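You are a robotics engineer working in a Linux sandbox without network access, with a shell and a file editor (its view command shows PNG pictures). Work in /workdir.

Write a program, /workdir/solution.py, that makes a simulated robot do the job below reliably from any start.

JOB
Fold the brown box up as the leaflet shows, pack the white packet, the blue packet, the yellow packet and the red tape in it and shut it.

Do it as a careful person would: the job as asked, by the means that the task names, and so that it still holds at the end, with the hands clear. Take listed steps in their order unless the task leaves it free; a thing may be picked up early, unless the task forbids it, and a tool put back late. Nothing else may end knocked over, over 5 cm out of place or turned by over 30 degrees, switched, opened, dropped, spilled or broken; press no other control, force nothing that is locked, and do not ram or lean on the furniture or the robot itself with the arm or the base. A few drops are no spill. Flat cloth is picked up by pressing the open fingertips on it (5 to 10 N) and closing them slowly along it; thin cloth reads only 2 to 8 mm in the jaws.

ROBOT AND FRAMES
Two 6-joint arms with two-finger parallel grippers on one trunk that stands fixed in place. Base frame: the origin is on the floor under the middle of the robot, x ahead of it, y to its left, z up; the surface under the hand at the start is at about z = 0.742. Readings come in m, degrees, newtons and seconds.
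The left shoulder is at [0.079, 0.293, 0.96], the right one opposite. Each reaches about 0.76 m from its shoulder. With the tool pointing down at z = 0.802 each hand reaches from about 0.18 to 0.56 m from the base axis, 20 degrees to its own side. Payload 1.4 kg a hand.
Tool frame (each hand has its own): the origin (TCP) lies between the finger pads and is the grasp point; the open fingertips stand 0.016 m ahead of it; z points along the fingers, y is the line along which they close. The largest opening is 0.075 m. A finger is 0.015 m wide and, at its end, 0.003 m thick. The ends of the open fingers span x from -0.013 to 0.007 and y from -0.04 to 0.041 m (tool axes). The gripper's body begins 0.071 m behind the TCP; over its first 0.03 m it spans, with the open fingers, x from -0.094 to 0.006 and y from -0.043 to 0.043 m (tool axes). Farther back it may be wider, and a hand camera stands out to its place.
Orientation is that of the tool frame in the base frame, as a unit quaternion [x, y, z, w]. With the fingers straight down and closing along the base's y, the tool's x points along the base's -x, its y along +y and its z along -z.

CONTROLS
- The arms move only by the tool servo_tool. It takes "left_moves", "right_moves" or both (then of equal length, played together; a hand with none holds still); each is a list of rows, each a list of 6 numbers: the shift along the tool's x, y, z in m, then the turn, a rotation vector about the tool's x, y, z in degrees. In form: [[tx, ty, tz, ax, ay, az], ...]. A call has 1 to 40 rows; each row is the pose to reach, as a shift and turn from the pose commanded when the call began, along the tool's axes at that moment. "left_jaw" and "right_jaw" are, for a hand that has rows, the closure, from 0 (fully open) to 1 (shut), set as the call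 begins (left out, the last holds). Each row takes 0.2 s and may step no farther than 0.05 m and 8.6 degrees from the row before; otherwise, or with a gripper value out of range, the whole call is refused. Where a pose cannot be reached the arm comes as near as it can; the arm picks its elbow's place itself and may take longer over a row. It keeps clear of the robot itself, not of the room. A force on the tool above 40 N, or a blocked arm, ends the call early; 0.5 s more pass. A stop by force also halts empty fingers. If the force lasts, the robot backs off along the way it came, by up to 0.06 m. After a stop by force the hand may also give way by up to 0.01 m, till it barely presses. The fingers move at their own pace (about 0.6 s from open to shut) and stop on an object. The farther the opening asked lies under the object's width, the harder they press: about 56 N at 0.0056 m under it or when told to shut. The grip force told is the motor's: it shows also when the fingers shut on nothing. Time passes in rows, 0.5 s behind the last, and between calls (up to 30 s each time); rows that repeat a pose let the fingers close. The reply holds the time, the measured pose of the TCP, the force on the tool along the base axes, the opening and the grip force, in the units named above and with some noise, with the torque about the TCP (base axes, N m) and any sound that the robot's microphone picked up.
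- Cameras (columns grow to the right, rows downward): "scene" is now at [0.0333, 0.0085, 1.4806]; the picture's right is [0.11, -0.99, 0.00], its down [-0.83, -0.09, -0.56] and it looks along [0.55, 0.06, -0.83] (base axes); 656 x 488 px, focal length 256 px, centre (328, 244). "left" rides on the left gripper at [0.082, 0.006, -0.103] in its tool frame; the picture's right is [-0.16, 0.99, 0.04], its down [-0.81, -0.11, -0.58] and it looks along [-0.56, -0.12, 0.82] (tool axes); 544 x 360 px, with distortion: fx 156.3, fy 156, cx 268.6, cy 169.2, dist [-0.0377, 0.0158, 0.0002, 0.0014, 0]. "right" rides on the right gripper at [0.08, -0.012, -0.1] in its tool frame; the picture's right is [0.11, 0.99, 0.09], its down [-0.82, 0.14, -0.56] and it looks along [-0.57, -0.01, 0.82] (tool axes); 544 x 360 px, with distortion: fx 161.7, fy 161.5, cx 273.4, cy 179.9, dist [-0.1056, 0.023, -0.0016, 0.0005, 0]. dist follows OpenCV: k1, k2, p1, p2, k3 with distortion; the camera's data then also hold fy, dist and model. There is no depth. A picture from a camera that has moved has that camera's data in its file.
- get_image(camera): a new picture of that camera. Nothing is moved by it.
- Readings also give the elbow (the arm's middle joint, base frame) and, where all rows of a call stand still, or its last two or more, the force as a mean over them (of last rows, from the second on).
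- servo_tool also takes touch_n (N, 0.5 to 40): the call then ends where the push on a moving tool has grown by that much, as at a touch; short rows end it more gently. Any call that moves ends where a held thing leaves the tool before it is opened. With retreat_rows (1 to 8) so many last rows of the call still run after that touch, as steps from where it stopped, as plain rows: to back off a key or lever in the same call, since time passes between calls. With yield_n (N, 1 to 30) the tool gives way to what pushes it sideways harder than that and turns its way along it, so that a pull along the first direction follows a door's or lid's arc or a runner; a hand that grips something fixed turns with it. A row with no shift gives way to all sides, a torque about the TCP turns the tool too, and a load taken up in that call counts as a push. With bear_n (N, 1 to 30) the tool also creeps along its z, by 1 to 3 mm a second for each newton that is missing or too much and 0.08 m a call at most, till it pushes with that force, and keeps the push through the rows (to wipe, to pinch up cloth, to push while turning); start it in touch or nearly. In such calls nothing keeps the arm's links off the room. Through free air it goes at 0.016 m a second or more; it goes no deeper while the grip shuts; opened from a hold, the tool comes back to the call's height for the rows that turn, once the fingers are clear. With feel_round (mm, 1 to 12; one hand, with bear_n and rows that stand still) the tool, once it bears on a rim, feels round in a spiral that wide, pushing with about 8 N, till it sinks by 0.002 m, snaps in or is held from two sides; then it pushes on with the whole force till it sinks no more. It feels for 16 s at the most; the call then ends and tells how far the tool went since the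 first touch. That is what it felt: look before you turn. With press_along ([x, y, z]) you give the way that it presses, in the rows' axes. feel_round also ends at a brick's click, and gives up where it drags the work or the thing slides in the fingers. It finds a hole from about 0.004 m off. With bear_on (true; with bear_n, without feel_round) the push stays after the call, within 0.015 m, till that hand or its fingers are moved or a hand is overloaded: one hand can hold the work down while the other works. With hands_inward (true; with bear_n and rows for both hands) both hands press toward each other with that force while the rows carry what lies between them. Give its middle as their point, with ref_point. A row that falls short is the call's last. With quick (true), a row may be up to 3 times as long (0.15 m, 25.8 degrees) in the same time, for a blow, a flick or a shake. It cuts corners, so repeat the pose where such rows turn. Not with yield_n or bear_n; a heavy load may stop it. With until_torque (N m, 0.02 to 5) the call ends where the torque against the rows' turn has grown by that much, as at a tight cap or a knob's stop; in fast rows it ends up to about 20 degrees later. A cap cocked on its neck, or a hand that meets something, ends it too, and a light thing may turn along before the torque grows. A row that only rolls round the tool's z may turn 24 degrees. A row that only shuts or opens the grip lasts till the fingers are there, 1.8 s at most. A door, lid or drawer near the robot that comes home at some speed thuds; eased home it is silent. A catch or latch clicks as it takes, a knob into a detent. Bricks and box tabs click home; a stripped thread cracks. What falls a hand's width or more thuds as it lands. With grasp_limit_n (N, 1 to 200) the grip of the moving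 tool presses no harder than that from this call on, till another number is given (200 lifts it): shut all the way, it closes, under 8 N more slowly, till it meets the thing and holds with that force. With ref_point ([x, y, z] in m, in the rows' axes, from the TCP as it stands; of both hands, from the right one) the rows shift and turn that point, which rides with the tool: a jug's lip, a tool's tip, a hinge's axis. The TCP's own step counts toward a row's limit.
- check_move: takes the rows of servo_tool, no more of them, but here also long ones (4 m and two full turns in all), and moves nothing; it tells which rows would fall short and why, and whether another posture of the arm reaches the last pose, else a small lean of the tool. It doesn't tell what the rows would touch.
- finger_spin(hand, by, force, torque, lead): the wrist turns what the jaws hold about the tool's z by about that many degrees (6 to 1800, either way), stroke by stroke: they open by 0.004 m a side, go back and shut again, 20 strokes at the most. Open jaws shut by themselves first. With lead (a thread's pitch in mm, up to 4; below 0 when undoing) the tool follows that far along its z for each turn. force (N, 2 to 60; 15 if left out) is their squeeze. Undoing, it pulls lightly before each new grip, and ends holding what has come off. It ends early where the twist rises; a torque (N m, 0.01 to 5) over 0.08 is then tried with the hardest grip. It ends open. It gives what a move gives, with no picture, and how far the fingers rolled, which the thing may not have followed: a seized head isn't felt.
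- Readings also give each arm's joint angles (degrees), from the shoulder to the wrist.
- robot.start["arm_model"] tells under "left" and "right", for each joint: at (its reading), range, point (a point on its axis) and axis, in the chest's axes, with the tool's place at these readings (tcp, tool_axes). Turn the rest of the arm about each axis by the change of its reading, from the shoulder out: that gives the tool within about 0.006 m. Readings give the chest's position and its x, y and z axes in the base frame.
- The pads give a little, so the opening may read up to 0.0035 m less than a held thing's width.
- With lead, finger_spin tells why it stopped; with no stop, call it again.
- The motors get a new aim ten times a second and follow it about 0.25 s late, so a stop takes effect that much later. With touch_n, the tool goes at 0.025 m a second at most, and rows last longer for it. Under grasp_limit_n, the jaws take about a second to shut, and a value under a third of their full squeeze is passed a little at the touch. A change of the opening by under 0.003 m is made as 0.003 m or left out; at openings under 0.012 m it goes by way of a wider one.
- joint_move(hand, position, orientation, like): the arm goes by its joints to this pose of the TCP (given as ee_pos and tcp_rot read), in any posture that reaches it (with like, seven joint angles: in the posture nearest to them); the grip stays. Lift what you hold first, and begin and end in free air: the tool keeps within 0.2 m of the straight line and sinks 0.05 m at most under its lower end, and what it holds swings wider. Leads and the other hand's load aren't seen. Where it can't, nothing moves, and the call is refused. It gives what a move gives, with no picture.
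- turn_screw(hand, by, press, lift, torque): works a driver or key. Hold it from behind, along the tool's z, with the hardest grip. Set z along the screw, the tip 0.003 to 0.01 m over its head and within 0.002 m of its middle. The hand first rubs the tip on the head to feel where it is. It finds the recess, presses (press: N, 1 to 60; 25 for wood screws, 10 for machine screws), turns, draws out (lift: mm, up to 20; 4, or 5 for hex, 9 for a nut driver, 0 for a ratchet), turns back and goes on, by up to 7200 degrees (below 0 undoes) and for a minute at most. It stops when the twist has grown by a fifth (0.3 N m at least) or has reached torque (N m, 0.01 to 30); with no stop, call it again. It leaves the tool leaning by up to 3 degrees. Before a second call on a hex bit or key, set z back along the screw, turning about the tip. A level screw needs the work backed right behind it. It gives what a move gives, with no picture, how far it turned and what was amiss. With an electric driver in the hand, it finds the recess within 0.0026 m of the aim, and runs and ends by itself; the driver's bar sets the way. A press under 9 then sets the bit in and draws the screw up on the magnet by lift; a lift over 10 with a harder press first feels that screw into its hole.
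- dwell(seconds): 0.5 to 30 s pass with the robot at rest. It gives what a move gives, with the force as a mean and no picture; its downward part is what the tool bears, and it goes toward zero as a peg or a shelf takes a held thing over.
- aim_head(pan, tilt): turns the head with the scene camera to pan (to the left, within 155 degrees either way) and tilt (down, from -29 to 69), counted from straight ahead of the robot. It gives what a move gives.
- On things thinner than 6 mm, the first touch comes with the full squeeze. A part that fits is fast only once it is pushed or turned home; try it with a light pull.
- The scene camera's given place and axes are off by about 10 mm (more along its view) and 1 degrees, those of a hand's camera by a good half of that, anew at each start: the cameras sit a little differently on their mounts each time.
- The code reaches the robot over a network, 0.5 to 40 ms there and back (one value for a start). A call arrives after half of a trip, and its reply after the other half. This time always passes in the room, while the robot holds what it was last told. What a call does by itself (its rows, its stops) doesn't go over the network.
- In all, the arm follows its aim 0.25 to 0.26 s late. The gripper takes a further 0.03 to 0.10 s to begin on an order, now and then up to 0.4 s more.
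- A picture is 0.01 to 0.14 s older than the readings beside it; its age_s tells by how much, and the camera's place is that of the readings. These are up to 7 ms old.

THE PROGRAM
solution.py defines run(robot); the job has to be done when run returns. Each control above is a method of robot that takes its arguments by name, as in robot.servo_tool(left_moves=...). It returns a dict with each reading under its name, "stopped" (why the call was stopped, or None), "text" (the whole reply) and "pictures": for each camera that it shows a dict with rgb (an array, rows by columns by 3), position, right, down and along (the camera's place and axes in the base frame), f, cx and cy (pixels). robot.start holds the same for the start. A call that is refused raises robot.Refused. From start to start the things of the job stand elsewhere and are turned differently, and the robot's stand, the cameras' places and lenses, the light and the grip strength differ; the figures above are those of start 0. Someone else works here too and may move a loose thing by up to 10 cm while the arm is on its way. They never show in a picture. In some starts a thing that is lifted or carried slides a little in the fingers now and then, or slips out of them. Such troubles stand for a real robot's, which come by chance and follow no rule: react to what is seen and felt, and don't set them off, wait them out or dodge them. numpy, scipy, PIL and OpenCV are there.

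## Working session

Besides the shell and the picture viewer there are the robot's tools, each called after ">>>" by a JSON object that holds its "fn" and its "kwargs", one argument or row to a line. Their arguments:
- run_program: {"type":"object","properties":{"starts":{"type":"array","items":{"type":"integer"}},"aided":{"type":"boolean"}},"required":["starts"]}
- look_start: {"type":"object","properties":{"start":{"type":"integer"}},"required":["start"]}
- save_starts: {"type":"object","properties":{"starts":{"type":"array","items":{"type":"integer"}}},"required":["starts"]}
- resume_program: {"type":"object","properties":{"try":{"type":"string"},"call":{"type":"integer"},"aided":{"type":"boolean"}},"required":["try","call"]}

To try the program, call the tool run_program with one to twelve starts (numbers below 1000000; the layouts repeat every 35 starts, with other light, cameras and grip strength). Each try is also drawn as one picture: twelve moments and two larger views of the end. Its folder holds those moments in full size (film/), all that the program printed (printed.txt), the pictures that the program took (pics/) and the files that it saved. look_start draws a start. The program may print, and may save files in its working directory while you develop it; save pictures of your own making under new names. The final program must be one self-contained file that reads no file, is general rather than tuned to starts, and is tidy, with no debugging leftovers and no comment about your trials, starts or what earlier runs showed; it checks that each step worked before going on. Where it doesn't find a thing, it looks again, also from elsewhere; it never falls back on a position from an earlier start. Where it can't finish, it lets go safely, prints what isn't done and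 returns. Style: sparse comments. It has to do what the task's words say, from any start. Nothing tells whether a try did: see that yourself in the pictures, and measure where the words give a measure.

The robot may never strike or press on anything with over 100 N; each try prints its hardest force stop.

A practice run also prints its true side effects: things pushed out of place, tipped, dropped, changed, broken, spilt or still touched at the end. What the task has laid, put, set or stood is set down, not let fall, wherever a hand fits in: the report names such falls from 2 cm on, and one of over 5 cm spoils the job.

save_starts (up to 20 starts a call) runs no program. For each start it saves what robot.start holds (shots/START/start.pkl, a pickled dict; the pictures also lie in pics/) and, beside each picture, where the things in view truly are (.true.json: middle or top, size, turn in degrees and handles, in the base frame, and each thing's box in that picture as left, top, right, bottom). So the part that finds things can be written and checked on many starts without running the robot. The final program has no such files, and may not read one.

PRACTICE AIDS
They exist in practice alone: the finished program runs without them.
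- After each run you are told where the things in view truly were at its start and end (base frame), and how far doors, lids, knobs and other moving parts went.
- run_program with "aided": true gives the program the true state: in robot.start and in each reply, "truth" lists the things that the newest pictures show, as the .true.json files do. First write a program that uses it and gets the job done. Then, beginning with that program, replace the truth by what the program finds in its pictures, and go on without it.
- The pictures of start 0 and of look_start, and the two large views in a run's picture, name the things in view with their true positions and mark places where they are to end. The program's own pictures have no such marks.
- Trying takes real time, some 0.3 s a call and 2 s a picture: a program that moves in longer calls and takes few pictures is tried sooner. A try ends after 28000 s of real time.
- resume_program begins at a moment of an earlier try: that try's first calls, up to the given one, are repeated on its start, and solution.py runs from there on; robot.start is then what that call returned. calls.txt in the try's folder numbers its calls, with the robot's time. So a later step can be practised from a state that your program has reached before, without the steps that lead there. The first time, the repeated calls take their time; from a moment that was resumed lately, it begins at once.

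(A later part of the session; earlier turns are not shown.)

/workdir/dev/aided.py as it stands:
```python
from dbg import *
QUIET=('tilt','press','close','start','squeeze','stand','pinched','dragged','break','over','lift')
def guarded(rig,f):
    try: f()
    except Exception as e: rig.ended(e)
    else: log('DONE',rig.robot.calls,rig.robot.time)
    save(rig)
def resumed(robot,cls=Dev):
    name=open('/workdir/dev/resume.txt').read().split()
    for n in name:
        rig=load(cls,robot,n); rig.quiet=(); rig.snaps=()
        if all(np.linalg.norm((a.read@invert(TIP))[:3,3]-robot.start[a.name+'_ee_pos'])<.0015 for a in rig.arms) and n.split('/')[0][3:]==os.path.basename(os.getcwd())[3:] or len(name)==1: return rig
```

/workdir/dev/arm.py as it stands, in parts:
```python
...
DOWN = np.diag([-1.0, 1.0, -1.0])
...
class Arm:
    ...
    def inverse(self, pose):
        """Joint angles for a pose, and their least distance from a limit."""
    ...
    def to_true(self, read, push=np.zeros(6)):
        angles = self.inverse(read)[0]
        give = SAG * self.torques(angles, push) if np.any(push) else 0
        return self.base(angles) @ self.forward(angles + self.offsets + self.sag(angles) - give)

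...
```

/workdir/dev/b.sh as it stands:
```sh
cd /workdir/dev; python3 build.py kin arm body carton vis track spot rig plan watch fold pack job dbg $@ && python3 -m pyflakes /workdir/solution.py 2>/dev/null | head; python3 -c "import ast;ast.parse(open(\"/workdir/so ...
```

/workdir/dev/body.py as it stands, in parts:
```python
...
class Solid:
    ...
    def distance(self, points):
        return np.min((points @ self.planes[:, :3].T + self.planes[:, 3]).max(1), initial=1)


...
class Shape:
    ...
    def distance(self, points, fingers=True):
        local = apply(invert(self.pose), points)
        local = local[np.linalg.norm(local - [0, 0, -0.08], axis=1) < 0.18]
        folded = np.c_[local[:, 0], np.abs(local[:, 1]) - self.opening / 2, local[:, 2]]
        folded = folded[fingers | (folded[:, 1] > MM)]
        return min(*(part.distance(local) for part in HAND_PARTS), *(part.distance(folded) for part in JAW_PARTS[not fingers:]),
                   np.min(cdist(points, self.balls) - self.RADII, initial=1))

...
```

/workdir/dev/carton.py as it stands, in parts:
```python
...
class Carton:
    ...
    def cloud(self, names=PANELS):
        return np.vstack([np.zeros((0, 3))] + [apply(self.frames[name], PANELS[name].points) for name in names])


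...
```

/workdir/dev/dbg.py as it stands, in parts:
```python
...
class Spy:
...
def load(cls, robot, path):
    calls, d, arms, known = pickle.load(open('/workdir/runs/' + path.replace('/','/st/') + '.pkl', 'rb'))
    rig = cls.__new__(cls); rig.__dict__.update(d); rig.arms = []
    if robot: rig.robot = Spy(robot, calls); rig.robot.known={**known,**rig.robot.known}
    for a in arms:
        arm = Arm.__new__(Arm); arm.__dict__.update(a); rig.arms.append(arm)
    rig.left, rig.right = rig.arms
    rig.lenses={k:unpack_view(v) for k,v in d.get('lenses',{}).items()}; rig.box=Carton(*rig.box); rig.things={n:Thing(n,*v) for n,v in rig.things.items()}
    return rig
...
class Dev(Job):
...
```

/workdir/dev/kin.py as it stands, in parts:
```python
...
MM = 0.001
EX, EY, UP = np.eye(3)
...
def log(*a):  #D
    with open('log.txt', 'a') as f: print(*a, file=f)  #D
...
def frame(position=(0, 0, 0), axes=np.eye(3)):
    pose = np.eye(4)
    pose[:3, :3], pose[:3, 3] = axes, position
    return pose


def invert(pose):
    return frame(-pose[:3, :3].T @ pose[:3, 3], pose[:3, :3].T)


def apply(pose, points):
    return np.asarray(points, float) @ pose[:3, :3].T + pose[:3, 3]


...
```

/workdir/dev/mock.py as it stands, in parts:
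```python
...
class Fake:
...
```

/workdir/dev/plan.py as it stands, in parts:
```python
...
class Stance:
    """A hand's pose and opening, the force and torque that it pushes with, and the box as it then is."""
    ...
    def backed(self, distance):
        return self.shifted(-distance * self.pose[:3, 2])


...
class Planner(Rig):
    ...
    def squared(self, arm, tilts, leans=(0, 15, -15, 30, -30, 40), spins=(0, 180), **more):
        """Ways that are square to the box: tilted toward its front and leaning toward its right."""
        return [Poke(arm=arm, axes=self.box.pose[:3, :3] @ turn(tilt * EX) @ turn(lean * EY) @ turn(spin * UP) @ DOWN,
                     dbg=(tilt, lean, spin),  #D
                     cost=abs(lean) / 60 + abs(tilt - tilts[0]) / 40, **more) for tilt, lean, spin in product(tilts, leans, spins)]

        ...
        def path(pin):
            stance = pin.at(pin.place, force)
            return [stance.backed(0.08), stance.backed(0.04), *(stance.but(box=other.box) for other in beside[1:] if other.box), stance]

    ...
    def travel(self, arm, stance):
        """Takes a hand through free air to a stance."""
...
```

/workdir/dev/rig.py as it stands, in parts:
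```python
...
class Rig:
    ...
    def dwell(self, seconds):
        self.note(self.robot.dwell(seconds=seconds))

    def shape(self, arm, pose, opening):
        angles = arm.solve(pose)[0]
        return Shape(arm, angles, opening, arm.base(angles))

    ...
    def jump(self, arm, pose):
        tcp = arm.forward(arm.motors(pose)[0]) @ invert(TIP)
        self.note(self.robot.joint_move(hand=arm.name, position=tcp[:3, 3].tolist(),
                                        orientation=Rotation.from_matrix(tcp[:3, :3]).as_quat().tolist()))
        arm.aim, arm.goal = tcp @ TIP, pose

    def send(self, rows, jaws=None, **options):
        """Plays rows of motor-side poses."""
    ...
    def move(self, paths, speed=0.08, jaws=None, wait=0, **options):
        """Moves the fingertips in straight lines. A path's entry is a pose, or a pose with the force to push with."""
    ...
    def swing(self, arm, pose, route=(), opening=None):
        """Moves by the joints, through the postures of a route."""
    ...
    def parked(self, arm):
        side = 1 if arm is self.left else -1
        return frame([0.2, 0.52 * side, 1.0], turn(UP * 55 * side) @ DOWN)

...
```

```bash
cd /workdir/dev; for s in 177 196 200; do echo == $s;  awk '/ shut /{f++} f==1' ../runs/101_start$s/log.txt | cut -c1-130 | sed 's/ [BRWY]=[-0-9,\/]*//g' ; done
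```

```text
== 177
752 shut r(-36,0,180,0)1.0 l(35,0,180,0)1.0 l(25,0,180,0)1.0
  761 round: r 1,82,71 e1,0,2 F1,2,3 o74.9 | box403,-23/167 LBe=90
  764 see2 0.72 bw=91/90 lid=43/44 flap=56/55 RBe=86/90
  764 spot r True fit 0.57 shown 1.3 col 0.29 [-1.5 -2.4  0. ]
  766 lid: r 1,73,53 e1,1,-2 F0,2,2 o66.0 | flap=55 lid=67
  768 see2 0.78 bw=94/90 lid=64/67 flap=54/55
  768 spot y True fit 0.55 shown 1.0 col 0.32 [ 0.9  3.4 -0.8]
  768 spot r False fit -0.01 shown 0.6 col -0.14 [-5.5 -4.7 -0.1]
  771 both: l 0,-65,117 e0,0,2 F0,0,1 o74.8 | flap=58 lid=69
  772 both: l 1,-63,112 e1,1,-1 F-0,-1,1 o74.8 | bw=89 flap=59 lid=72
  773 both: l 1,-63,110 e1,-1,-0 F-0,0,2 o74.8 | LBe=89 bw=88 lid=73
  774 both: l 1,-61,107 e1,-2,-2 F1,-1,0 o74.8 | bw=86 flap=62 lid=76
  775 both: l 1,-59,104 e1,-2,-2 F-0,-2,1 o74.9 | flap=66
  776 both: l 1,-57,104 e1,-3,-1 F2,-1,1 o74.9 | flap=70
  777 both: l -0,-53,101 e-0,-2,-2 F-1,-1,1 o74.9 | box403,-24/167 Lw=98 flap=7
  778 both: l 0,-53,103 e0,-2,-1 F2,-2,1 o74.9 |
  779 both: l 0,-54,95 e0,-1,2 F3,-3,1 o74.9 | flap=81 lid=77
  780 both: l 0,-54,87 e0,0,2 F0,-3,1 o75.0 | box403,-25/167 flap=83 lid=80
  781 both: l -2,-56,80 e-2,-1,4 F-0,-2,2 o74.9 |
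  782 both: l -2,-55,80 e-2,-2,4 F0,-2,3 o74.9 | box403,-26/167
  783 both: l -2,-54,79 e-2,-3,4 F4,-5,5 o75.0 |
  784 both: l -2,-53,79 e-2,-3,4 F3,-6,4 o75.0 | flap=85
  785 both: l -2,-53,79 e-2,-4,4 F1,-6,5 o75.0 |
  786 both: l -2,-53,79 e-2,-6,4 F-1,-6,6 o75.0 |
  787 both: l -0,-44,69 e-0,3,-5 F1,-3,-0 o75.0 | box402,-26/167
  788 away: l -0,-76,119 e-0,-1,-1 F-2,1,-1 o74.8 | box404,-23/168
  793 see2 0.81 bw=94/88 lid=87/94 flap=103/85!?32 LBe=87/90
  795 see3 0.82 bw=94/88 lid=87/94 flap=102/85!?32 LBe=87/90
DONE 796 1682.5
== 196
779 shut r(-36,0,180,0)0.9 l(35,0,180,0)1.0 l(25,0,180,0)1.0
  786 round: r 0,83,69 e0,1,-0 F3,1,4 o74.9 | box413,-18/171 bw=
  789 see2 0.75 bw=91/90 lid=44/44 flap=57/57 RBe=85/90 LBe=84/90
  789 spot w True fit 0.56 shown 1.9 col 0.30 [ 0.1 -2.5 -3.2]
  791 lid: r 2,75,52 e2,3,-4 F-0,0,3 o65.9 | lid=68
  793 see2 0.69 bw=91/90 lid=68/68 flap=57/57
  797 both: l 0,-65,115 e0,0,1 F-0,-0,1 o74.9 | lid=69
  798 both: l 1,-63,111 e1,0,-0 F0,-0,-0 o74.9 | flap=60 lid=70
  799 both: l 1,-63,108 e1,-2,-1 F1,-0,1 o74.9 | lid=71
  800 both: l 1,-60,107 e1,-2,-0 F1,-3,1 o74.9 | bw=88 flap=62 lid=74
  801 both: l 1,-57,105 e1,-2,-1 F-0,-1,1 o74.9 | bw=87 flap=68 lid=75
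  802 both: l 1,-55,103 e1,-2,-1 F2,-2,1 o74.9 | bw=86 flap=72 lid=76
  803 both: l 0,-53,102 e0,-2,-1 F0,-2,1 o74.9 | box413,-19/171 flap=76
  804 both: l 0,-53,102 e0,-2,-1 F1,-1,2 o74.9 |
  805 both: l 0,-53,94 e0,-1,1 F1,-1,2 o74.9 | flap=79 lid=78
  806 both: l -1,-54,84 e-1,-0,-0 F1,-1,0 o74.9 | LBe=89 flap=80 lid=80
  807 both: l -4,-55,81 e-4,-0,4 F1,-2,2 o74.9 | RBe=89 flap=81
  808 both: l -4,-55,79 e-4,-2,3 F0,-2,1 o74.9 | flap=82
  809 both: l -3,-51,77 e-3,0,1 F0,-2,1 o74.9 | flap=90
  810 both: l -2,-49,71 e-2,1,-4 F1,-2,1 o74.9 | box413,-18/171 
  811 both: l -2,-48,71 e-2,-0,-4 F3,-2,1 o74.9 | flap=96
  812 both: l -2,-47,74 e-2,-0,-1 F-2,-2,-0 o74.9 | box413,-19/172 lid=80
  813 both: l 1,-48,71 e1,-1,-3 F-1,-4,-1 o74.9 | box412,-19/172 bw=87 flap=95 lid=82
  814 away: l 1,-78,121 e0,1,-1 F-0,-0,-0 o74.9 | box413,-19/172 flap=91
  819 see2 0.80 bw=91/88 lid=90/94 flap=99/85!?32
  821 see3 0.82 bw=91/88 lid=90/94 flap=72/85!
== 200
829 shut r(-36,8,180,0)0.8 l(35,0,180,0)1.0 l(25,0,180,0)1.0
  834 round: r 0,83,70 e0,1,0 F1,0,2 o74.9 | box441,-8/-175 bw=
  837 see2 0.78 moved0,-6/-0 bw=90/90 lid=43/43 flap=57
  837 spot r True fit 0.49 shown 2.8 col 0.24 [ 4.1  0.5 -0.4]
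  839 lid: r 0,75,53 e0,3,-3 F2,1,2 o65.9 | flap=56 lid=67
  841 see2 0.77 bw=89/90 lid=69/67 flap=54/56
  841 spot w False fit 0.14 shown 1.2 col 0.19 [ 5.1 -1.3  1.1]
  841 spot b False fit 0.19 shown 1.4 col 0.14 [-0.   2.7 -0.8]
  844 both: l -0,-65,116 e0,0,1 F-0,1,1 o74.9 | flap=57 lid=68
  845 both: l 2,-64,112 e2,-0,-1 F1,-1,1 o74.9 | flap=59 lid=69
  846 both: l 1,-64,108 e1,-2,-2 F1,-1,1 o74.9 | flap=60 lid=70
  847 both: l 2,-61,108 e2,-1,0 F2,-1,0 o74.9 | bw=88 flap=63 lid=72
  848 both: l 1,-58,107 e1,-2,1 F1,-1,1 o74.9 | flap=69
  849 both: l 0,-55,103 e0,-1,-1 F0,-2,1 o74.9 | flap=76
  850 both: l 0,-54,103 e0,-3,-0 F1,-2,2 o74.9 | flap=77
  851 both: l 0,-52,103 e0,-0,-1 F5,-4,1 o74.9 | box442,-8/-176 bw=87 flap=81 lid
  852 both: l -0,-54,93 e-0,-1,-0 F0,-1,2 o74.9 | flap=82 lid=75
  853 both: l -0,-54,84 e-0,-0,0 F0,-1,1 o74.9 | flap=83 lid=78
  854 both: l -2,-55,79 e-2,-1,2 F1,-2,2 o74.9 | flap=82 lid=80
  855 both: l -2,-54,78 e-2,-1,2 F2,-2,2 o74.9 |
  856 both: l -2,-54,78 e-2,-3,2 F2,-4,5 o74.9 | RBe=91 bw=86
  857 both: l -2,-54,78 e-2,-4,2 F2,-4,4 o74.9 | LFe=91 RBe=90 flap=83
  858 both: l -2,-44,78 e-2,4,2 F-3,-2,0 o74.9 | LBe=89 LFe=90 flap=102
  859 both: l -2,-44,74 e-2,3,-2 F1,-4,1 o74.9 | lid=81
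  860 both: l -2,-44,71 e-2,2,-3 F1,-2,-1 o74.9 | RBe=89
  861 away: l -1,-77,122 e0,-1,-0 F0,-0,-2 o74.9 | flap=91 lid=82
  866 see2 0.76 bw=88/88 lid=92/94 flap=102/85! LBe=80
DONE 867 1872.3
```

```bash
cd /workdir/runs; for x in 197:807 189:808 196:791 181:873 177:766; do s=${x%:*}; c=${x#*:}; echo == $s; awk -v c=$c '$1+0>=c && $1+0<=c+6' 101_start$s/calls.txt | cut -c1-110; done; cd ../dev; python3 - <<'E'
import pickle
for p in ('197/rec/805','197/rec/809','189/rec/806','189/rec/810','181/rec/875'):
    d=pickle.load(open('/workdir/runs/101_start'+p+'.pkl','rb')); k=d['state'][3]
    print(p,k['brown box']['centre'])
E
```

```text
== 197
807 1723.3 s servo_tool
808 1723.3 s get_image
809 1723.4 s get_image
810 1728.7 s servo_tool
811 1729.4 s joint_move
812 1730.8 s servo_tool
813 1732.3 s servo_tool
== 189
808 1740.9 s servo_tool
809 1740.9 s get_image
810 1741.0 s get_image
811 1745.0 s servo_tool
812 1745.8 s joint_move
813 1747.1 s servo_tool
814 1748.7 s servo_tool
== 196
791 1677.4 s servo_tool
792 1677.4 s get_image
793 1677.4 s get_image
794 1683.2 s servo_tool
795 1683.9 s joint_move
796 1685.2 s servo_tool
797 1686.8 s servo_tool
== 181
873 1836.8 s servo_tool
874 1836.8 s get_image
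875 1836.9 s get_image
876 1841.8 s servo_tool
877 1842.5 s joint_move
878 1843.9 s servo_tool
879 1845.4 s servo_tool
== 177
766 1630.4 s servo_tool
767 1630.4 s get_image
768 1630.4 s get_image
769 1635.9 s servo_tool
770 1637.2 s servo_tool
771 1638.8 s servo_tool
772 1639.7 s servo_tool
197/rec/805 [0.441, -0.003, 0.734]
197/rec/809 [0.441, -0.003, 0.734]
189/rec/806 [0.429, -0.016, 0.747]
189/rec/810 [0.429, -0.016, 0.747]
181/rec/875 [0.465, -0.046, 0.745]
```

```bash
cd /workdir/dev; cat arm.py | sed -n 1,121p; for s in 177 200 197; do grep -c joint_move ../runs/101_start$s/calls.txt; done
```

```text
from kin import *

# ---------------------------------------------------------------- arms

JOINTS = [0, 1, 3, 4, 5, 6]
SQUARE = np.array([0.0, 0.0, 90.0, 90.0, 90.0, 0.0])
STRAIGHTEST = 32.0
DOWN = np.diag([-1.0, 1.0, -1.0])
TIP = frame([0, 0, 0.016])
SAG = np.array([0, 0.07, 0.02, 0.5, 0.5, 0.5])  # degrees per N m
SOFTNESS = np.degrees(1 / np.array([80.0, 80, 80, 10, 10, 10]))
FRICTION = np.array([0.17, 0.38, 0.26, 0.2, 0.2, 0.2])  # degrees of lag


class Arm:
    """One arm with its calibration. Its poses are those of the point between the fingertips."""

    def __init__(self, name, model, chest):
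        self.name = name
        self.range = np.array(model["range"])[JOINTS]
        self.range[2, 0] = STRAIGHTEST
        self.points, self.axes = [], []
        pose = frame(chest)
        for j, angle in zip(JOINTS, SQUARE):
            point, axis = np.array(model["point"][j]), unit(model["axis"][j])
            self.points.append(apply(pose, point))
            self.axes.append(np.round(pose[:3, :3] @ axis))
            pose = pose @ about(point, axis, angle - model["at"][j])
        tool_axes = np.round(pose[:3, :3] @ np.array(model["tool_axes"]).T)
        self.tool = frame(apply(pose, model["tcp"]), tool_axes) @ TIP
        self.wrist = np.array([*self.points[3][:2], self.points[4][2]])
        self.offsets, self.foot, self.mount = np.zeros(6), np.eye(4), np.eye(4)
        self.shift = np.zeros(3)
        self.aim = self.read = self.goal = None
        self.push, self.lead = np.zeros(6), np.zeros(6)
        self.opening, self.force = 0.075, np.zeros(3)

    def links(self, angles):
        poses, pose = [], np.eye(4)
        for point, axis, angle in zip(self.points, self.axes, angles - SQUARE):
            pose = pose @ about(point, axis, angle)
            poses.append(pose)
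        return poses

    def forward(self, angles):
        return self.links(angles)[-1] @ self.tool

    def inverse(self, pose):
        """Joint angles for a pose, and their least distance from a limit."""
        foot, shoulder, elbow, fore = self.points[:4]
        motion = pose @ invert(self.tool)
        wrist = apply(motion, self.wrist) - foot
        heading = np.arctan2(wrist[1], wrist[0])
        m = turn(-np.degrees(heading) * UP) @ motion[:3, :3]
        pitch, roll = np.arctan2(m[0, 2], m[2, 2]), np.arctan2(m[1, 0], m[1, 1])
        lean = -np.arcsin(np.clip(m[1, 2], -1, 1))
        drop = fore[2] - self.wrist[2]
        out = np.hypot(*wrist[:2]) + drop * np.sin(pitch) - (shoulder - foot)[0]
        high = wrist[2] + drop * np.cos(pitch) - (shoulder - foot)[2]
        upper, lower = np.linalg.norm(elbow - shoulder), np.linalg.norm(fore - elbow)
        cosine = (out ** 2 + high ** 2 - upper ** 2 - lower ** 2) / (2 * upper * lower)
        bend = np.arccos(np.clip(cosine, -1, 1))
        first = np.arctan2(out, high) - np.arctan2(lower * np.sin(bend), upper + lower * np.cos(bend))
        second = bend + np.arctan2((fore - elbow)[2], (fore - elbow)[0])
        angles = np.degrees([heading * self.axes[0][2], first, second, np.pi + pitch - first - second,
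                             np.pi / 2 + lean * self.axes[4][0], roll * self.axes[5][2]])
        return angles, self.margin(angles) - 200 * max(cosine - 1, 0)

    def margin(self, angles):
        return min(np.min(angles - self.range[:, 0]), np.min(self.range[:, 1] - angles))

    def sag(self, angles):
        links, p = self.links(angles), self.points
        middles = [p[0], (p[1] + p[2]) / 2, (p[2] + p[3]) / 2, p[3] + [0.02, 0, -0.05], self.wrist,
                   self.wrist + [-0.01, 0, -0.08]]
        weights = 9.8 * np.array([0, 1.4, 1.0, 0.45, 0.35, 0.6])
        places = np.array([apply(link, middle) for link, middle in zip(links, middles)])
        torques = np.zeros(6)
        for j, link in enumerate(links):
            lever, axis = weights[j:] @ (places[j:] - apply(link, p[j])), link[:3, :3] @ self.axes[j]
            torques[j] = lever[0] * axis[1] - lever[1] * axis[0]
        return SAG * torques

    def base(self, angles):
        """The readings' error as a whole. Its shift dwindles as the arm gets straight."""
        outward = abs(self.shift @ turn(angles[0] * self.axes[0])[:, 0]) / MM
        return frame(self.shift * min(1, 0.415 * max(angles[2] - 14, 1) / max(outward, 0.1))) @ self.foot

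    def to_true(self, read, push=np.zeros(6)):
        angles = self.inverse(read)[0]
        give = SAG * self.torques(angles, push) if np.any(push) else 0
        return self.base(angles) @ self.forward(angles + self.offsets + self.sag(angles) - give)

    def solve(self, pose):
        """The links' true angles for a pose, and their distance from a limit."""
        angles = self.inverse(frame(-self.shift) @ pose)[0]
        for _ in range(2):
            angles, margin = self.inverse(invert(self.base(angles)) @ pose)
        return angles, min(margin, self.margin(angles - self.offsets))

    def torques(self, angles, push):
        links = self.links(angles)
        tip = (links[-1] @ self.tool)[:3, 3]
        return np.array([(np.cross(tip - apply(link, point), push[:3]) + push[3:]) @ link[:3, :3] @ axis
                         for link, point, axis in zip(links, self.points, self.axes)])

    def motors(self, pose, push=np.zeros(6)):
        """The motors' angles for a pose, and what must be added to them to push with a force."""
        angles = self.solve(pose)[0]
        give = self.torques(angles, push) * (SOFTNESS + SAG) if np.any(push) else 0
        return angles - self.offsets - self.sag(angles), give

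    def lack(self):
        """The push that the fingertips lack to be at their goal."""
        angles = self.solve(self.goal)[0]
        levers = np.array([self.torques(angles, way) for way in np.eye(6)[:3]])
        return np.r_[np.linalg.solve(levers * np.radians(SOFTNESS) @ levers.T, (self.goal - self.pose)[:3, 3]), 0, 0, 0]

    @property
    def pose(self):
        return self.to_true(self.read, self.push)
20
10
13
```

```bash
cd /workdir/dev; cat > x1.py <<'E'
from aided import *
def run(robot):
    s=Dev(Spy(robot)); r,l=s.right,s.left
    def show(w): log(w, (r.read[:3,3]-r.aim[:3,3])*1000, r.inverse(r.read)[0]-r.inverse(r.aim)[0], r.force)
    np.set_printoptions(precision=2)
    s.jump(l,s.parked(l))
    p=frame([.35,-.15,.80],DOWN)
    s.jump(r,p); show('jumped')
    s.dwell(1); show('dwell')
    s.move({r:frame([.35,-.15,.765],DOWN)}); show('moved')
    s.move({r:frame([.35,-.15,.715],DOWN)},speed=.02,wait=3); show('pressed')
    s.dwell(1); show('dwell')
    s.move({l:frame(.03*UP)@l.goal}); show('left servo')
    s.jump(l,s.parked(l)); show('left jump')
    s.dwell(1); show('dwell')
    s.send({r:[r.aim]*3}); show('zero rows')
    s.move({r:frame([.35,-.15,.80],DOWN)},wait=3); show('up')
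    s.jump(r,p); show('jumped')
    for k in range(3):
        s.swing(r,s.parked(r)); show('swing')
        s.dwell(1); show('dwell')
        s.swing(r,frame([.35,-.15,.90],DOWN)); show('swing')
        s.dwell(1); show('dwell')
E
bash b.sh aided x1
```

```text
(no output)
```

>>> {"fn": "run_program", "kwargs": {
  "starts": [0],
  "aided": true
}}

```text
start 0: the program ran to its end; ended at 49 s after 24 calls; force stops 0; side effects: none; picture: runs/102_start0/film.png
truly, at the start (base frame, m): brown box middle [0.477, -0.112, 0.743], turned -168.0 degrees; white packet middle [0.636, 0.15, 0.753], turned -162.0 degrees; brown box inside top [0.477, -0.113, 0.745], turned -168.0 degrees; blue packet middle [0.384, 0.172, 0.752], turned 8.0 degrees; yellow packet middle [0.716, 0.172, 0.752], turned 163.0 degrees; red tape middle [0.513, 0.161, 0.751], turned -162.0 degrees; brown box right side middle [0.362, -0.136, 0.743], turned to 0.0 degrees (shut 90.0, open 0.0); brown box right front ear middle [0.337, -0.016, 0.743], turned to -0.0 degrees (shut 90.0, open 0.0); large buffing wheel middle [0.311, 0.322, 0.749], turned -113.0 degrees; brown box inner wall middle [0.44, 0.064, 0.743], turned to 0.0 degrees (shut 90.0, open 0.0); brown box right back ear middle [0.387, -0.255, 0.743], turned to 0.0 degrees (shut 90.0, open 0.0); brown box wall top middle [0.446, 0.036, 0.743], turned to -0.0 degrees (shut 90.0, open 0.0); small buffing wheel middle [0.431, 0.339, 0.749], turned -111.0 degrees; brown box front wall middle [0.451, 0.008, 0.743], turned to -0.0 degrees (shut 90.0, open 0.0); knurled nut middle [0.513, 0.301, 0.749], turned 61.0 degrees; medium buffing wheel middle [0.198, 0.311, 0.749], turned -28.0 degrees
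truly, at the end (base frame, m): brown box middle [0.477, -0.112, 0.743], turned -168.0 degrees; white packet middle [0.636, 0.15, 0.753], turned -162.0 degrees; brown box inside top [0.477, -0.113, 0.745], turned -168.0 degrees; blue packet middle [0.384, 0.172, 0.752], turned 8.0 degrees; yellow packet middle [0.716, 0.172, 0.752], turned 163.0 degrees; red tape middle [0.513, 0.161, 0.751], turned -162.0 degrees; brown box right side middle [0.362, -0.136, 0.743], turned to -0.0 degrees (shut 90.0, open 0.0); brown box right back ear middle [0.387, -0.255, 0.743], turned to 0.0 degrees (shut 90.0, open 0.0); brown box right front ear middle [0.337, -0.016, 0.743], turned to 0.0 degrees (shut 90.0, open 0.0); brown box back wall middle [0.502, -0.231, 0.743], turned to -0.0 degrees (shut 90.0, open 0.0); brown box front wall middle [0.451, 0.008, 0.743], turned to 0.0 degrees (shut 90.0, open 0.0); brown box wall top middle [0.446, 0.036, 0.743], turned to 0.0 degrees (shut 90.0, open 0.0); polishing case middle [0.274, 0.587, 0.779], turned -86.0 degrees; brown box right lid wing middle [0.421, -0.371, 0.743], turned to -0.0 degrees (shut 90.0, open 0.0); brown box inner wall middle [0.44, 0.064, 0.743], turned to -0.0 degrees (shut 90.0, open 0.0); brown box left side middle [0.591, -0.088, 0.743], turned to -0.0 degrees (shut 90.0, open 0.0)
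truly, parts that move: brown box right side turns from 90 (shut) to 0 (open) degrees: 0 at the start, 0 to 0 on the way, -0 at the end; brown box right front ear turns from 90 (shut) to 0 (open) degrees: -0 at the start, -0 to -0 on the way, 0 at the end; brown box inner wall turns from 90 (shut) to 0 (open) degrees: 0 at the start, 0 to 0 on the way, -0 at the end; brown box right back ear turns from 90 (shut) to 0 (open) degrees: 0 at the start, 0 to 0 on the way, 0 at the end; brown box wall top turns from 90 (shut) to 0 (open) degrees: -0 at the start, -0 to -0 on the way, 0 at the end; brown box front wall turns from 90 (shut) to 0 (open) degrees: -0 at the start, -0 to -0 on the way, 0 at the end; brown box back wall turns from 90 (shut) to 0 (open) degrees: -0 at the start, -0 to -0 on the way, -0 at the end; brown box right lid wing turns from 90 (shut) to 0 (open) degrees: 0 at the start, 0 to 0 on the way, -0 at the end
```

```bash
cd /workdir; cat runs/102*/log.txt
```

```text
jumped [-0.71  0.1  -2.16] [-0.    0.45 -0.08 -0.02 -0.1   0.11] [ 1.9  1.8 -0.1]
dwell [-0.81  0.3  -1.96] [ 0.03  0.43 -0.09  0.02 -0.1   0.15] [ 1.9  0.8 -0.7]
moved [0.  0.7 1.7] [-0.   -0.28 -0.02  0.17 -0.21 -0.  ] [-0.3  0.1  0.1]
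pressed [ 0.76  2.38 28.03] [-0.41 -4.   -1.08  5.03 -1.49 -0.75] [-1.2 -3.9 18.4]
dwell [ 0.76  2.38 28.03] [-0.41 -4.   -1.08  5.03 -1.49 -0.75] [-2.3 -4.3 17.7]
  # 7 servo_tool  ['left hand out of reach, approached as far as the arm can: row 2 (row 2: joint 4 at its end (1 is at the shoulder); short by 0.014 m and 0.0 degrees)']
left servo [ 0.76  2.38 28.03] [-0.41 -4.   -1.08  5.03 -1.49 -0.75] [-1.4 -4.1 16.6]
left jump [ 0.76  2.38 28.03] [-0.41 -4.   -1.08  5.03 -1.49 -0.75] [-1.5 -3.6 16.8]
dwell [ 0.76  2.38 28.03] [-0.41 -4.   -1.08  5.03 -1.49 -0.75] [-1.6 -4.4 16.2]
zero rows [ 0.76  2.38 28.03] [-0.41 -4.   -1.08  5.03 -1.49 -0.75] [-1.3 -3.6 15.8]
up [-1.96  0.25 -2.45] [-0.21  0.22  0.41 -0.36 -0.74 -0.2 ] [-0.3 -0.7  0.1]
jumped [-0.14  0.36  0.54] [-0.05 -0.   -0.11  0.17 -0.22 -0.05] [ 2.1  0.9 -0.3]
swing [ 0.18  0.6  -1.6 ] [ 0.13  0.23  0.18 -0.02  0.06  0.08] [-0.6  0.4 -1.8]
dwell [ 0.38  0.7  -1.5 ] [0.17 0.23 0.14 0.   0.06 0.13] [-0.1  0.4 -1.3]
swing [-0.9  -2.    0.71] [-0.2  -0.68  0.73 -0.36  0.02 -0.35] [-2.1 -2.9 -0.4]
dwell [-0.7  -2.1   0.41] [-0.24 -0.65  0.75 -0.41  0.02 -0.27] [ 0.9 -0.6  0.3]
swing [ 0.42  0.27 -1.  ] [ 0.06 -0.01  0.24 -0.21 -0.04  0.12] [ 0.6  0.3 -0.4]
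dwell [ 0.52  0.27 -1.  ] [ 0.08  0.    0.23 -0.21 -0.04  0.13] [ 0.5  0.3 -0.2]
swing [-2.13  1.86  0.61] [ 0.34 -0.41  0.42 -0.16 -0.15  0.2 ] [0.1 0.1 1.3]
dwell [-1.93  1.56  0.61] [ 0.29 -0.4   0.4  -0.15 -0.15  0.14] [-0.6 -0.5  0.8]
swing [ 1.84 -1.   -1.6 ] [ 0.24  0.42 -0.1  -0.26  0.09  0.29] [ 0.4 -0.6 -0.3]
dwell [ 1.84 -1.   -1.6 ] [ 0.24  0.42 -0.1  -0.26  0.09  0.29] [-0.4  0.1 -0.7]
swing [-0.23 -1.82  2.4 ] [-0.35 -0.36 -0.05  0.37 -0.18 -0.15] [-1.4 -1.7 -1.1]
dwell [-0.43 -1.52  2.3 ] [-0.3  -0.37 -0.01  0.34 -0.18 -0.1 ] [-0.7  0.1  0.6]
```

```bash
cd /workdir/dev; cat mock.py; cat r4.py; cat body.py; cat mall.sh
```

```text
from dbg import *
import sys, kin, traceback
class Fake:
    calls=0; Refused=KeyError
    def __init__(s,st): s.start=st
    def dwell(s,**k): pass
class Mock(Dev):
    def say(s,*a): pass
    def send(s,rows,jaws=None,**o):
        for a,r in rows.items():
            a.aim=r[-1]; q,g=a.motors(a.goal,a.push); a.read=a.forward(q+g*SAG/(SAG+SOFTNESS))
            if jaws and a in jaws: a.opening=jaws[a] or {10:s.width,25:.003,38:.003}.get(o.get('grasp_limit_n'),0)
        return dict(stopped=None)
    def planned(s,m,a,w):
        Dev.planned(s,m,a,w)
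        if m.__name__==s.stop: raise Failed('stop')
        if m.__name__=='carry': s.width=w[1].width
    def jump(s,a,p): a.goal=a.aim=p; a.read=a.forward(a.motors(p)[0])
    def watch(s,angles=(),still=False):
        s.box=s.box.bent(dict(angles)); return set(SIZES)
    def prepare(s): pass
    def census(s): s.park(*s.arms)
    def dwell(s,t): pass
def setup(n):
    L=pickle.load(open('/workdir/dev/layouts.pkl','rb'))[n]
    m=Mock(Fake(pickle.load(open(f'/workdir/shots/{n}/start.pkl','rb')))); m.width=0
    m.box=Carton(L['b']@frame([0,0,.0015])); m.furnish(L['t'],L['t']@frame([.355,0,0]))
    m.things={k:Thing(k,frame([*t['centre'][:2],L['z']],turn(UP*t['yaw']))) for k,t in L['T'].items() if k in SIZES}
    for a in m.arms: m.jump(a,m.parked(a))
    return m
if __name__=='__main__':
  for n in map(int,sys.argv[1:]):
    os.makedirs(f'/tmp/mock/{n}',exist_ok=True); os.chdir(f'/tmp/mock/{n}'); open('log.txt','w'); t0=time.time()
    m=setup(n); res='ok'; m.stop=os.environ.get('STOP')
    m.work()
    if hasattr(m,'fault'): res=f'FAILED {m.fault} {WHYS}'
    T=open('log.txt').read()
    print(n,'%.0fs'%(time.time()-t0),'drags',T.count('0 drag'),'carries',T.count('0 carry'),'slides',T.count('0 slide'),'lacks',T.count('lacks'),res,flush=True)
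from dbg import *
import sys,glob
def rec(path):
    d=pickle.load(open(path if path[0]=='/' else '/workdir/runs/'+path.replace('/','/rec/')+'.pkl','rb'))
    calls,st,arms,known=d['state']; rig=SimpleNamespace(box=Carton(*st['box']),off=st['off'],robot=SimpleNamespace(known=known))
    d['before']=rig.box; d['true']=true_box(rig); d['views']=[unpack_view(v) for v in d['views']]; d['st']=st; d['known']=known; d['calls']=calls
    return d
if __name__=='__main__':
    rows=[]
    for a in sys.argv[1:]:
        d=rec(a); row=[]
        for v in d['views'][:2]:
            im=v.rgb.astype(np.uint8)
            if not v.arm:
                c=v.project(apply(d['true'].pose,[0,.08,0])).astype(int); im=cv2.resize(im[c[1]-66:c[1]+54,c[0]-110:c[0]+110],None,fx=3,fy=3,interpolation=cv2.INTER_CUBIC)
            row.append(im)
        rows.append(np.hstack(row))
    cv2.imwrite('/workdir/view/a.png',np.vstack(rows)[...,::-1])
from arm import *

# ---------------------------------------------------------------- the robot's shape


def corners(xs, ys, zs):
    return np.array([[x, y, z] for x in xs for y in ys for z in zs], float)


FINGER = np.vstack([corners((-7.5, 7.5), (0, 3), [0]), corners((-60, 7.5), (0, 22), [-72])]) * MM
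PALM = corners((-94, 7), (-48, 48), (-87, -112)) * MM
KNUCKLE = np.vstack([corners((-44, 7.5), (0, 17), [-48]), corners((-90, 7.5), (0, 26), (-70, -87))]) * MM
CAMERA = np.vstack([corners((66, 100), (-20, 20), (-104, -140)), corners([0], (-12, 12), (-125, -150))]) * MM
TRUNK = np.array([[[-0.1, -0.43, 0.79], [0.152, 0.43, 0.862]]] +
                 [[[-0.02, y - 0.06, 0.86], [0.125, y + 0.06, 0.99]] for y in (-0.293, 0.293)])


class Solid:
    def __init__(self, points):
        self.points, self.planes = points, np.unique(ConvexHull(points).equations.round(6), axis=0)

    def distance(self, points):
        return np.min((points @ self.planes[:, :3].T + self.planes[:, 3]).max(1), initial=1)


JAW_PARTS, HAND_PARTS = [Solid(FINGER), Solid(KNUCKLE)], [Solid(PALM), Solid(CAMERA)]


class Shape:
    """An arm in one posture: its hand as convex solids, the rest as a chain of balls."""

    RADII = np.r_[[0.042] * 7, [0.04] * 7, [0.036] * 6]

    def __init__(self, arm, angles, opening, base=np.eye(4)):
        links = base @ np.array(arm.links(angles))
        self.pose, self.opening = links[5] @ arm.tool, opening
        shoulder, elbow, fore = (apply(links[j], arm.points[j]) for j in (1, 2, 3))
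        wrist, palm = apply(links[3], arm.wrist), apply(self.pose, [-0.044, 0, -0.135])
        self.balls = np.vstack([np.linspace(shoulder, elbow, 7),
                                np.linspace(apply(links[2], arm.points[2] + [0.03, 0, 0.055]), fore, 7),
                                np.linspace(wrist, palm, 3), apply(links[3], arm.wrist + [[0, 0, 0.035], [0.035, 0, 0], [0.03, 0, 0.04]])])
        jaw = np.vstack([FINGER, KNUCKLE]) + EY * opening / 2
        self.corners = apply(self.pose, np.vstack([jaw[:4], jaw[:4] * [1, -1, 1], jaw[4:], jaw[4:] * [1, -1, 1], PALM, CAMERA]))

    def bodies(self):
        """Convex bodies that cover the arm."""
        cube = corners((-1, 1), (-1, 1), (-1, 1)) * 0.034
        jaws = [(part + EY * self.opening / 2) * [1, sign, 1] for part in (FINGER, KNUCKLE) for sign in (1, -1)]
        return [apply(self.pose, part) for part in (*jaws, PALM, CAMERA)] + \
            [np.vstack([self.balls[a] + cube, self.balls[b] + cube]) for a, b in ((0, 6), (6, 7), (7, 13), (13, 19), (18, 19), (17, 16))]

    def distance(self, points, fingers=True):
        local = apply(invert(self.pose), points)
        local = local[np.linalg.norm(local - [0, 0, -0.08], axis=1) < 0.18]
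        folded = np.c_[local[:, 0], np.abs(local[:, 1]) - self.opening / 2, local[:, 2]]
        folded = folded[fingers | (folded[:, 1] > MM)]
        return min(*(part.distance(local) for part in HAND_PARTS), *(part.distance(folded) for part in JAW_PARTS[not fingers:]),
                   np.min(cdist(points, self.balls) - self.RADII, initial=1))

    def from_trunk(self):
        points = np.vstack([self.corners, self.balls[10:]])[:, None]
        away = np.linalg.norm(points - np.clip(points, TRUNK[:, 0], TRUNK[:, 1]), axis=2).min(1)
        return np.min(away - np.r_[np.zeros(len(self.corners)), self.RADII[10:]])

    def from_arm(self, other):
        return min(self.distance(other.corners), other.distance(self.corners),
                   self.distance(other.balls) - 0.04, other.distance(self.balls) - 0.04)
cd /workdir/dev; export OMP_NUM_THREADS=1; (echo ${@:-$(seq 0 34)} | xargs -n1 -P2 timeout 300 python3 mock.py > /tmp/m0.txt 2>&1); sort -n /tmp/m0.txt | cut -c1-200
```

```bash
cd /workdir/dev; python3 - <<'E'
import re
s=open('dbg.py').read()
s=s.replace("""    calls, d, arms, known = pickle.load(open('/workdir/runs/' + path.replace('/','/st/') + '.pkl', 'rb'))
""","""    f='/workdir/runs/' + path.replace('/','/st/') + '.pkl'
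    if os.path.exists(f): calls, d, arms, known = pickle.load(open(f, 'rb'))
    else: r=pickle.load(open(f.replace('/st/','/rec/'),'rb')); calls, d, arms, known = r['state']; d['box']=r.get('fit',d['box'])
""")
open('dbg.py','w').write(s)
E
cat > t1.py <<'E'
from mock import *
for p in ('101_start197/809','101_start189/810','101_start181/875','101_start196/793','101_start177/768'):
    s=load(Mock,None,p); s.robot=Fake(None); B=invert(s.box.pose); a=s.left
    def bent(total, flap=55):
        wall = np.interp(total, (0, 64, 125), (0, 45, 90))
        return s.box.bent({"back wall": wall, "lid": total - wall, "flap": flap})
    way=s.squared(a,(25,),(0,),(180,),along=0)[0]
    def tuck(way, total, flap):
        box, upward = bent(total, flap), way.axes[:, 1] * np.sign(way.axes[2, 1])
        return Stance(frame(apply(box.frames["flap"], [way.along * MM, 0.361, -0.0015]) + upward * 0.0375, way.axes), 0.075, box=box)
    def send(rows,jaws=None,**o):
        for r in [a.aim]+rows[a]:
            P=B@a.to_true(r); print(P[:3,3]*1000,apply(P,[[0,.0375,0],[0,-.0375,0]])[:,1:].ravel()*1000, a.inverse(r)[0], '%.1f'%(1000*s.shape(a,a.to_true(r),.075).distance(s.box.cloud())))
    s.send=send; s.jump=lambda *a:0
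    print(p,'flap',apply(B@s.box.frames['flap'],[[0,.33,0],[0,.373,0]])[:,1:].ravel()*1000, a.inverse(a.read)[0]-a.inverse(a.aim)[0])
    s.travel(a,tuck(way,152,s.box.angles['flap']-6).backed(.045))
    for t in (tuck(way,152,48),tuck(way,154,54)): P=B@t.pose; print(P[:3,3]*1000,apply(P,[[0,.0375,0],[0,-.0375,0]])[:,1:].ravel()*1000)
E
OMP_NUM_THREADS=1 python3 t1.py
```

```text
101_start197/809 flap [ -73.8  112.8 -109.7   89. ] [ 0.1  0.5  0.1 -0.2  0.2 -0. ]
[   1.1 -137.1   59.4] [-167.8   37.8 -106.5   81. ] [  7.9  39.  101.7  29.8  55.8  18.3] -2.1
[  -5.3 -124.2   82.4] [-155.7   61.9  -92.8  102.8] [10.1 38.  96.3 36.  58.1 20.2] 2.7
[  -8.7 -111.5  107. ] [-143.7   87.7  -79.4  126.3] [12.3 36.9 90.9 42.1 60.4 22.2] 14.5
[ -8.9 -99.4 133.1] [-132.2  114.9  -66.5  151.2] [14.6 35.9 85.5 48.3 62.7 24.2] 30.1
[ -6.  -88.2 160.2] [-121.6  143.2  -54.7  177.2] [16.8 34.8 80.1 54.5 65.  26.2] 48.7
[  0.  -78.3 188.1] [-112.2  172.2  -44.3  204. ] [19.  33.8 74.6 60.7 67.3 28.1] 69.6
[  0.  -78.3 188.1] [-112.2  172.2  -44.3  204. ] [19.  33.8 74.6 60.7 67.3 28.1] 69.6
[  0.  -60.1 143.3] [-94.1 127.4 -26.1 159.1]
[  0.  -61.4 133.6] [-95.4 117.7 -27.4 149.4]
101_start189/810 flap [ -81.4  112.1 -116.4   87.3] [ 0.1  0.7 -0.1  0.1  0.3  0. ]
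[   1.3 -143.    61. ] [-173.6   39.3 -112.4   82.6] [10.1 45.7 85.5 45.4 54.9  8.5] 0.6
[   5.4 -143.1   93.2] [-173.9   71.9 -112.3  114.6] [10.2 42.9 82.5 52.5 55.3  8.6] 19.7
[   5.4 -143.1   93.2] [-173.9   71.9 -112.3  114.6] [10.2 42.9 82.5 52.5 55.3  8.6] 19.7
[  -0.6 -127.2  113.1] [-158.9   93.2  -95.4  133.1] [13.  43.4 75.9 58.  57.9 11.2] 25.0
[  -3.4 -111.   134. ] [-143.6  115.5  -78.4  152.5] [15.8 43.8 69.2 63.5 60.6 13.7] 33.3
[ -2.9 -95.  155.6] [-128.4  138.5  -61.6  172.6] [18.6 44.3 62.5 69.  63.3 16.3] 44.4
[  0.8 -79.5 177.5] [-113.6  161.9  -45.4  193.1] [21.4 44.8 55.8 74.5 66.  18.8] 58.2
[  0.8 -79.5 177.5] [-113.6  161.9  -45.4  193.1] [21.4 44.8 55.8 74.5 66.  18.8] 58.2
[ -0.9 -78.2 187. ] [-112.1  171.   -44.3  203. ] [21.4 43.7 55.6 74.3 65.8 18.9] 65.8
[ -0.9 -78.2 187. ] [-112.1  171.   -44.3  203. ] [21.4 43.7 55.6 74.3 65.8 18.9] 65.8
[  0.  -60.1 143.3] [-94.1 127.4 -26.1 159.1]
[  0.  -61.4 133.6] [-95.4 117.7 -27.4 149.4]
101_start181/875 flap [ -72.1  119.5 -108.4   96.5] [ 0.1  0.4  0.5 -0.4  0.2  0.2]
[  -2.1 -136.7   61.4] [-167.3   39.7 -106.    83. ] [12.5 55.1 68.1 51.2 54.2 10. ] -0.5
[ -11.6 -123.3   84.7] [-154.7   64.2  -91.9  105.2] [14.5 56.8 58.4 58.9 56.4 12. ] -0.4
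[ -16.  -110.3  109. ] [-142.5   89.7  -78.2  128.3] [16.4 58.5 48.8 66.5 58.6 13.9] 10.6
[-15.3 -98.1 133.7] [-131.   115.6  -65.3  151.8] [18.4 60.3 39.2 74.1 60.9 15.9] 24.9
[ -9.6 -87.3 158.1] [-120.8  141.2  -53.8  175. ] [20.3 62.  29.5 81.7 63.1 17.9] 41.1
[  0.8 -78.2 181.6] [-112.3  165.9  -44.2  197.3] [22.3 63.7 19.9 89.4 65.4 19.8] 58.8
[  0.8 -78.2 181.6] [-112.3  165.9  -44.2  197.3] [22.3 63.7 19.9 89.4 65.4 19.8] 58.8
[  0.  -60.1 143.3] [-94.1 127.4 -26.1 159.1]
[ -0.  -61.4 133.6] [-95.4 117.7 -27.4 149.4]
101_start196/793 flap [ -73.9  117.7 -109.    92.8] [ 0.2  0.2  0.7 -0.5  0.3  0.5]
[  -1.  -138.1   61. ] [-168.8   39.4 -107.5   82.7] [11.5 49.5 77.5 53.8 56.8  3.9] -0.8
[   2.9 -137.8   93. ] [-168.6   71.6 -107.1  114.4] [11.7 47.1 74.2 60.8 57.1  4.1] 16.3
[   2.9 -137.8   93. ] [-168.6   71.6 -107.1  114.4] [11.7 47.1 74.2 60.8 57.1  4.1] 16.3
[  -2.4 -118.4  119.9] [-150.4  100.4  -86.3  139.4] [15.2 46.9 66.9 66.9 60.6  7.8] 24.7
[ -3.1 -98.6 148. ] [-131.7  130.4  -65.4  165.5] [18.7 46.7 59.6 73.  64.2 11.6] 37.9
[  0.8 -79.1 176.7] [-113.2  161.1  -45.1  192.4] [22.3 46.5 52.3 79.  67.7 15.3] 55.4
[  0.8 -79.1 176.7] [-113.2  161.1  -45.1  192.4] [22.3 46.5 52.3 79.  67.7 15.3] 55.4
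[ -0.9 -78.1 186.1] [-112.   170.1  -44.2  202. ] [22.3 45.4 52.1 78.9 67.5 15.3] 63.1
[ -0.9 -78.1 186.1] [-112.   170.1  -44.2  202. ] [22.3 45.4 52.1 78.9 67.5 15.3] 63.1
[  0.  -60.1 143.3] [-94.1 127.4 -26.1 159.1]
[  0.  -61.4 133.6] [-95.4 117.7 -27.4 149.4]
101_start177/768 flap [ -75.6  120.1 -112.4   97.8] [ 0.   0.2  0.9 -0.8  0.2  0.2]
[  -1.5 -142.2   60.6] [-172.9   39.  -111.5   82.2] [12.5 50.  80.2 48.8 54.8 -2. ] 1.7
[   2.8 -141.6   93. ] [-172.4   71.6 -110.8  114.5] [12.6 47.1 77.6 55.5 55.1 -1.8] 12.7
[   2.8 -141.6   93. ] [-172.4   71.6 -110.8  114.5] [12.6 47.1 77.6 55.5 55.1 -1.8] 12.7
[  -1.  -126.5  113.4] [-158.2   93.4  -94.7  133.4] [15.5 46.1 73.4 59.4 57.7  1.3] 20.8
[  -2.6 -110.9  134.6] [-143.5  116.   -78.3  153.1] [18.3 45.1 69.2 63.3 60.3  4.4] 29.5
[ -1.9 -95.2 156.3] [-128.6  139.2  -61.9  173.4] [21.1 44.2 65.  67.1 62.9  7.4] 40.5
[  1.2 -79.7 178.5] [-113.8  162.8  -45.7  194.2] [23.9 43.2 60.9 71.  65.5 10.5] 54.3
[  1.2 -79.7 178.5] [-113.8  162.8  -45.7  194.2] [23.9 43.2 60.9 71.  65.5 10.5] 54.3
[ -0.8 -78.7 187.4] [-112.6  171.5  -44.8  203.4] [23.9 42.1 60.7 70.9 65.3 10.5] 61.6
[ -0.8 -78.7 187.4] [-112.6  171.5  -44.8  203.4] [23.9 42.1 60.7 70.9 65.3 10.5] 61.6
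[  0.  -60.1 143.3] [-94.1 127.4 -26.1 159.1]
[  0.  -61.4 133.6] [-95.4 117.7 -27.4 149.4]
```

```bash
cd /workdir/runs; cat 101_start175/log.txt | cut -c1-250; for s in 177 200 206 196 197 189; do echo == $s; grep -B2 -A1 'force' 101_start$s/log.txt | cut -c1-200| sed 's/ [BRWY]=[-0-9,\/]*//g' ; done
```

```text
blank 0.62
table 0.93 0.62 [ 351.5 -186.8  742.     0.     0.     4.3] [357.5  -3.4   0.    0.    0.   -0.3]
table 0.92 0.60 [ 339.5 -192.7  741.9    0.     0.     4.6] [356.6  -1.7   0.    0.    0.   -0.3]
survey 16 [0.2 0.8 0.9 0.7 1.9 0.6 1.1 0.5 0.7 1.  0.8 1.1 0.7 1.5 0.6 0.2] [ 475.8 -114.3  743.4] [  -0.    -0.  -168.2]
  no way no hand gets at the left side {'reach': 588}
END 41 NoWay('no hand gets at the left side') {'reach': 80938, 'table': 369} [('crease', 2194), ('do', 2155), ('act', 2139), ('stroke', 1557), ('first', 1113)]
DONE 41 0
== 177
151 stroke right side 150 l(-22,180,12,22)0.1
  # 158 servo_tool  ["left hand out of reach, approached as far as the arm can: row 7 (row 7: the arm would meet the robot's body; short by 0.013 m and 2.0 degrees)"]
  # 159 servo_tool stopped in row 10 (left hand): the force on the tool passed its limit at 41 N (the readings are from after the stop); th []
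  SETBACK the left hand was stopped
== 200
  87 see2 0.82 moved-8,1/0 Rs=30/30
87 stroke right side 150 r(0,0,0,30)1.0
  # 96 servo_tool stopped in row 2 (right hand): the force on the tool passed its limit at 40 N (the readings are from after the stop); th []
  SETBACK the right hand was stopped
== 206
survey 15 [0.3 0.6 0.7 0.9 1.  1.7 1.3 0.9 0.5 1.2 1.3 0.9 0.7 0.9 0.3] [ 367.5 -144.7  738.9] [  0.    0.  179.1]
40 stroke left side 150 r(-22,180,0,30)1.0
  # 48 servo_tool stopped in row 13 (right hand): the force on the tool passed its limit at 40 N (the readings are from after the stop); t []
  SETBACK the right hand was stopped
--
  90 see3 0.67 moved15,4/1 Ls=28/28
90 stroke left side 150 r(0,0,0,30)1.0
  # 97 servo_tool stopped in row 2 (right hand): the force on the tool passed its limit at 40 N (the readings are from after the stop); th []
  SETBACK the right hand was stopped
== 196
== 197
== 189
```

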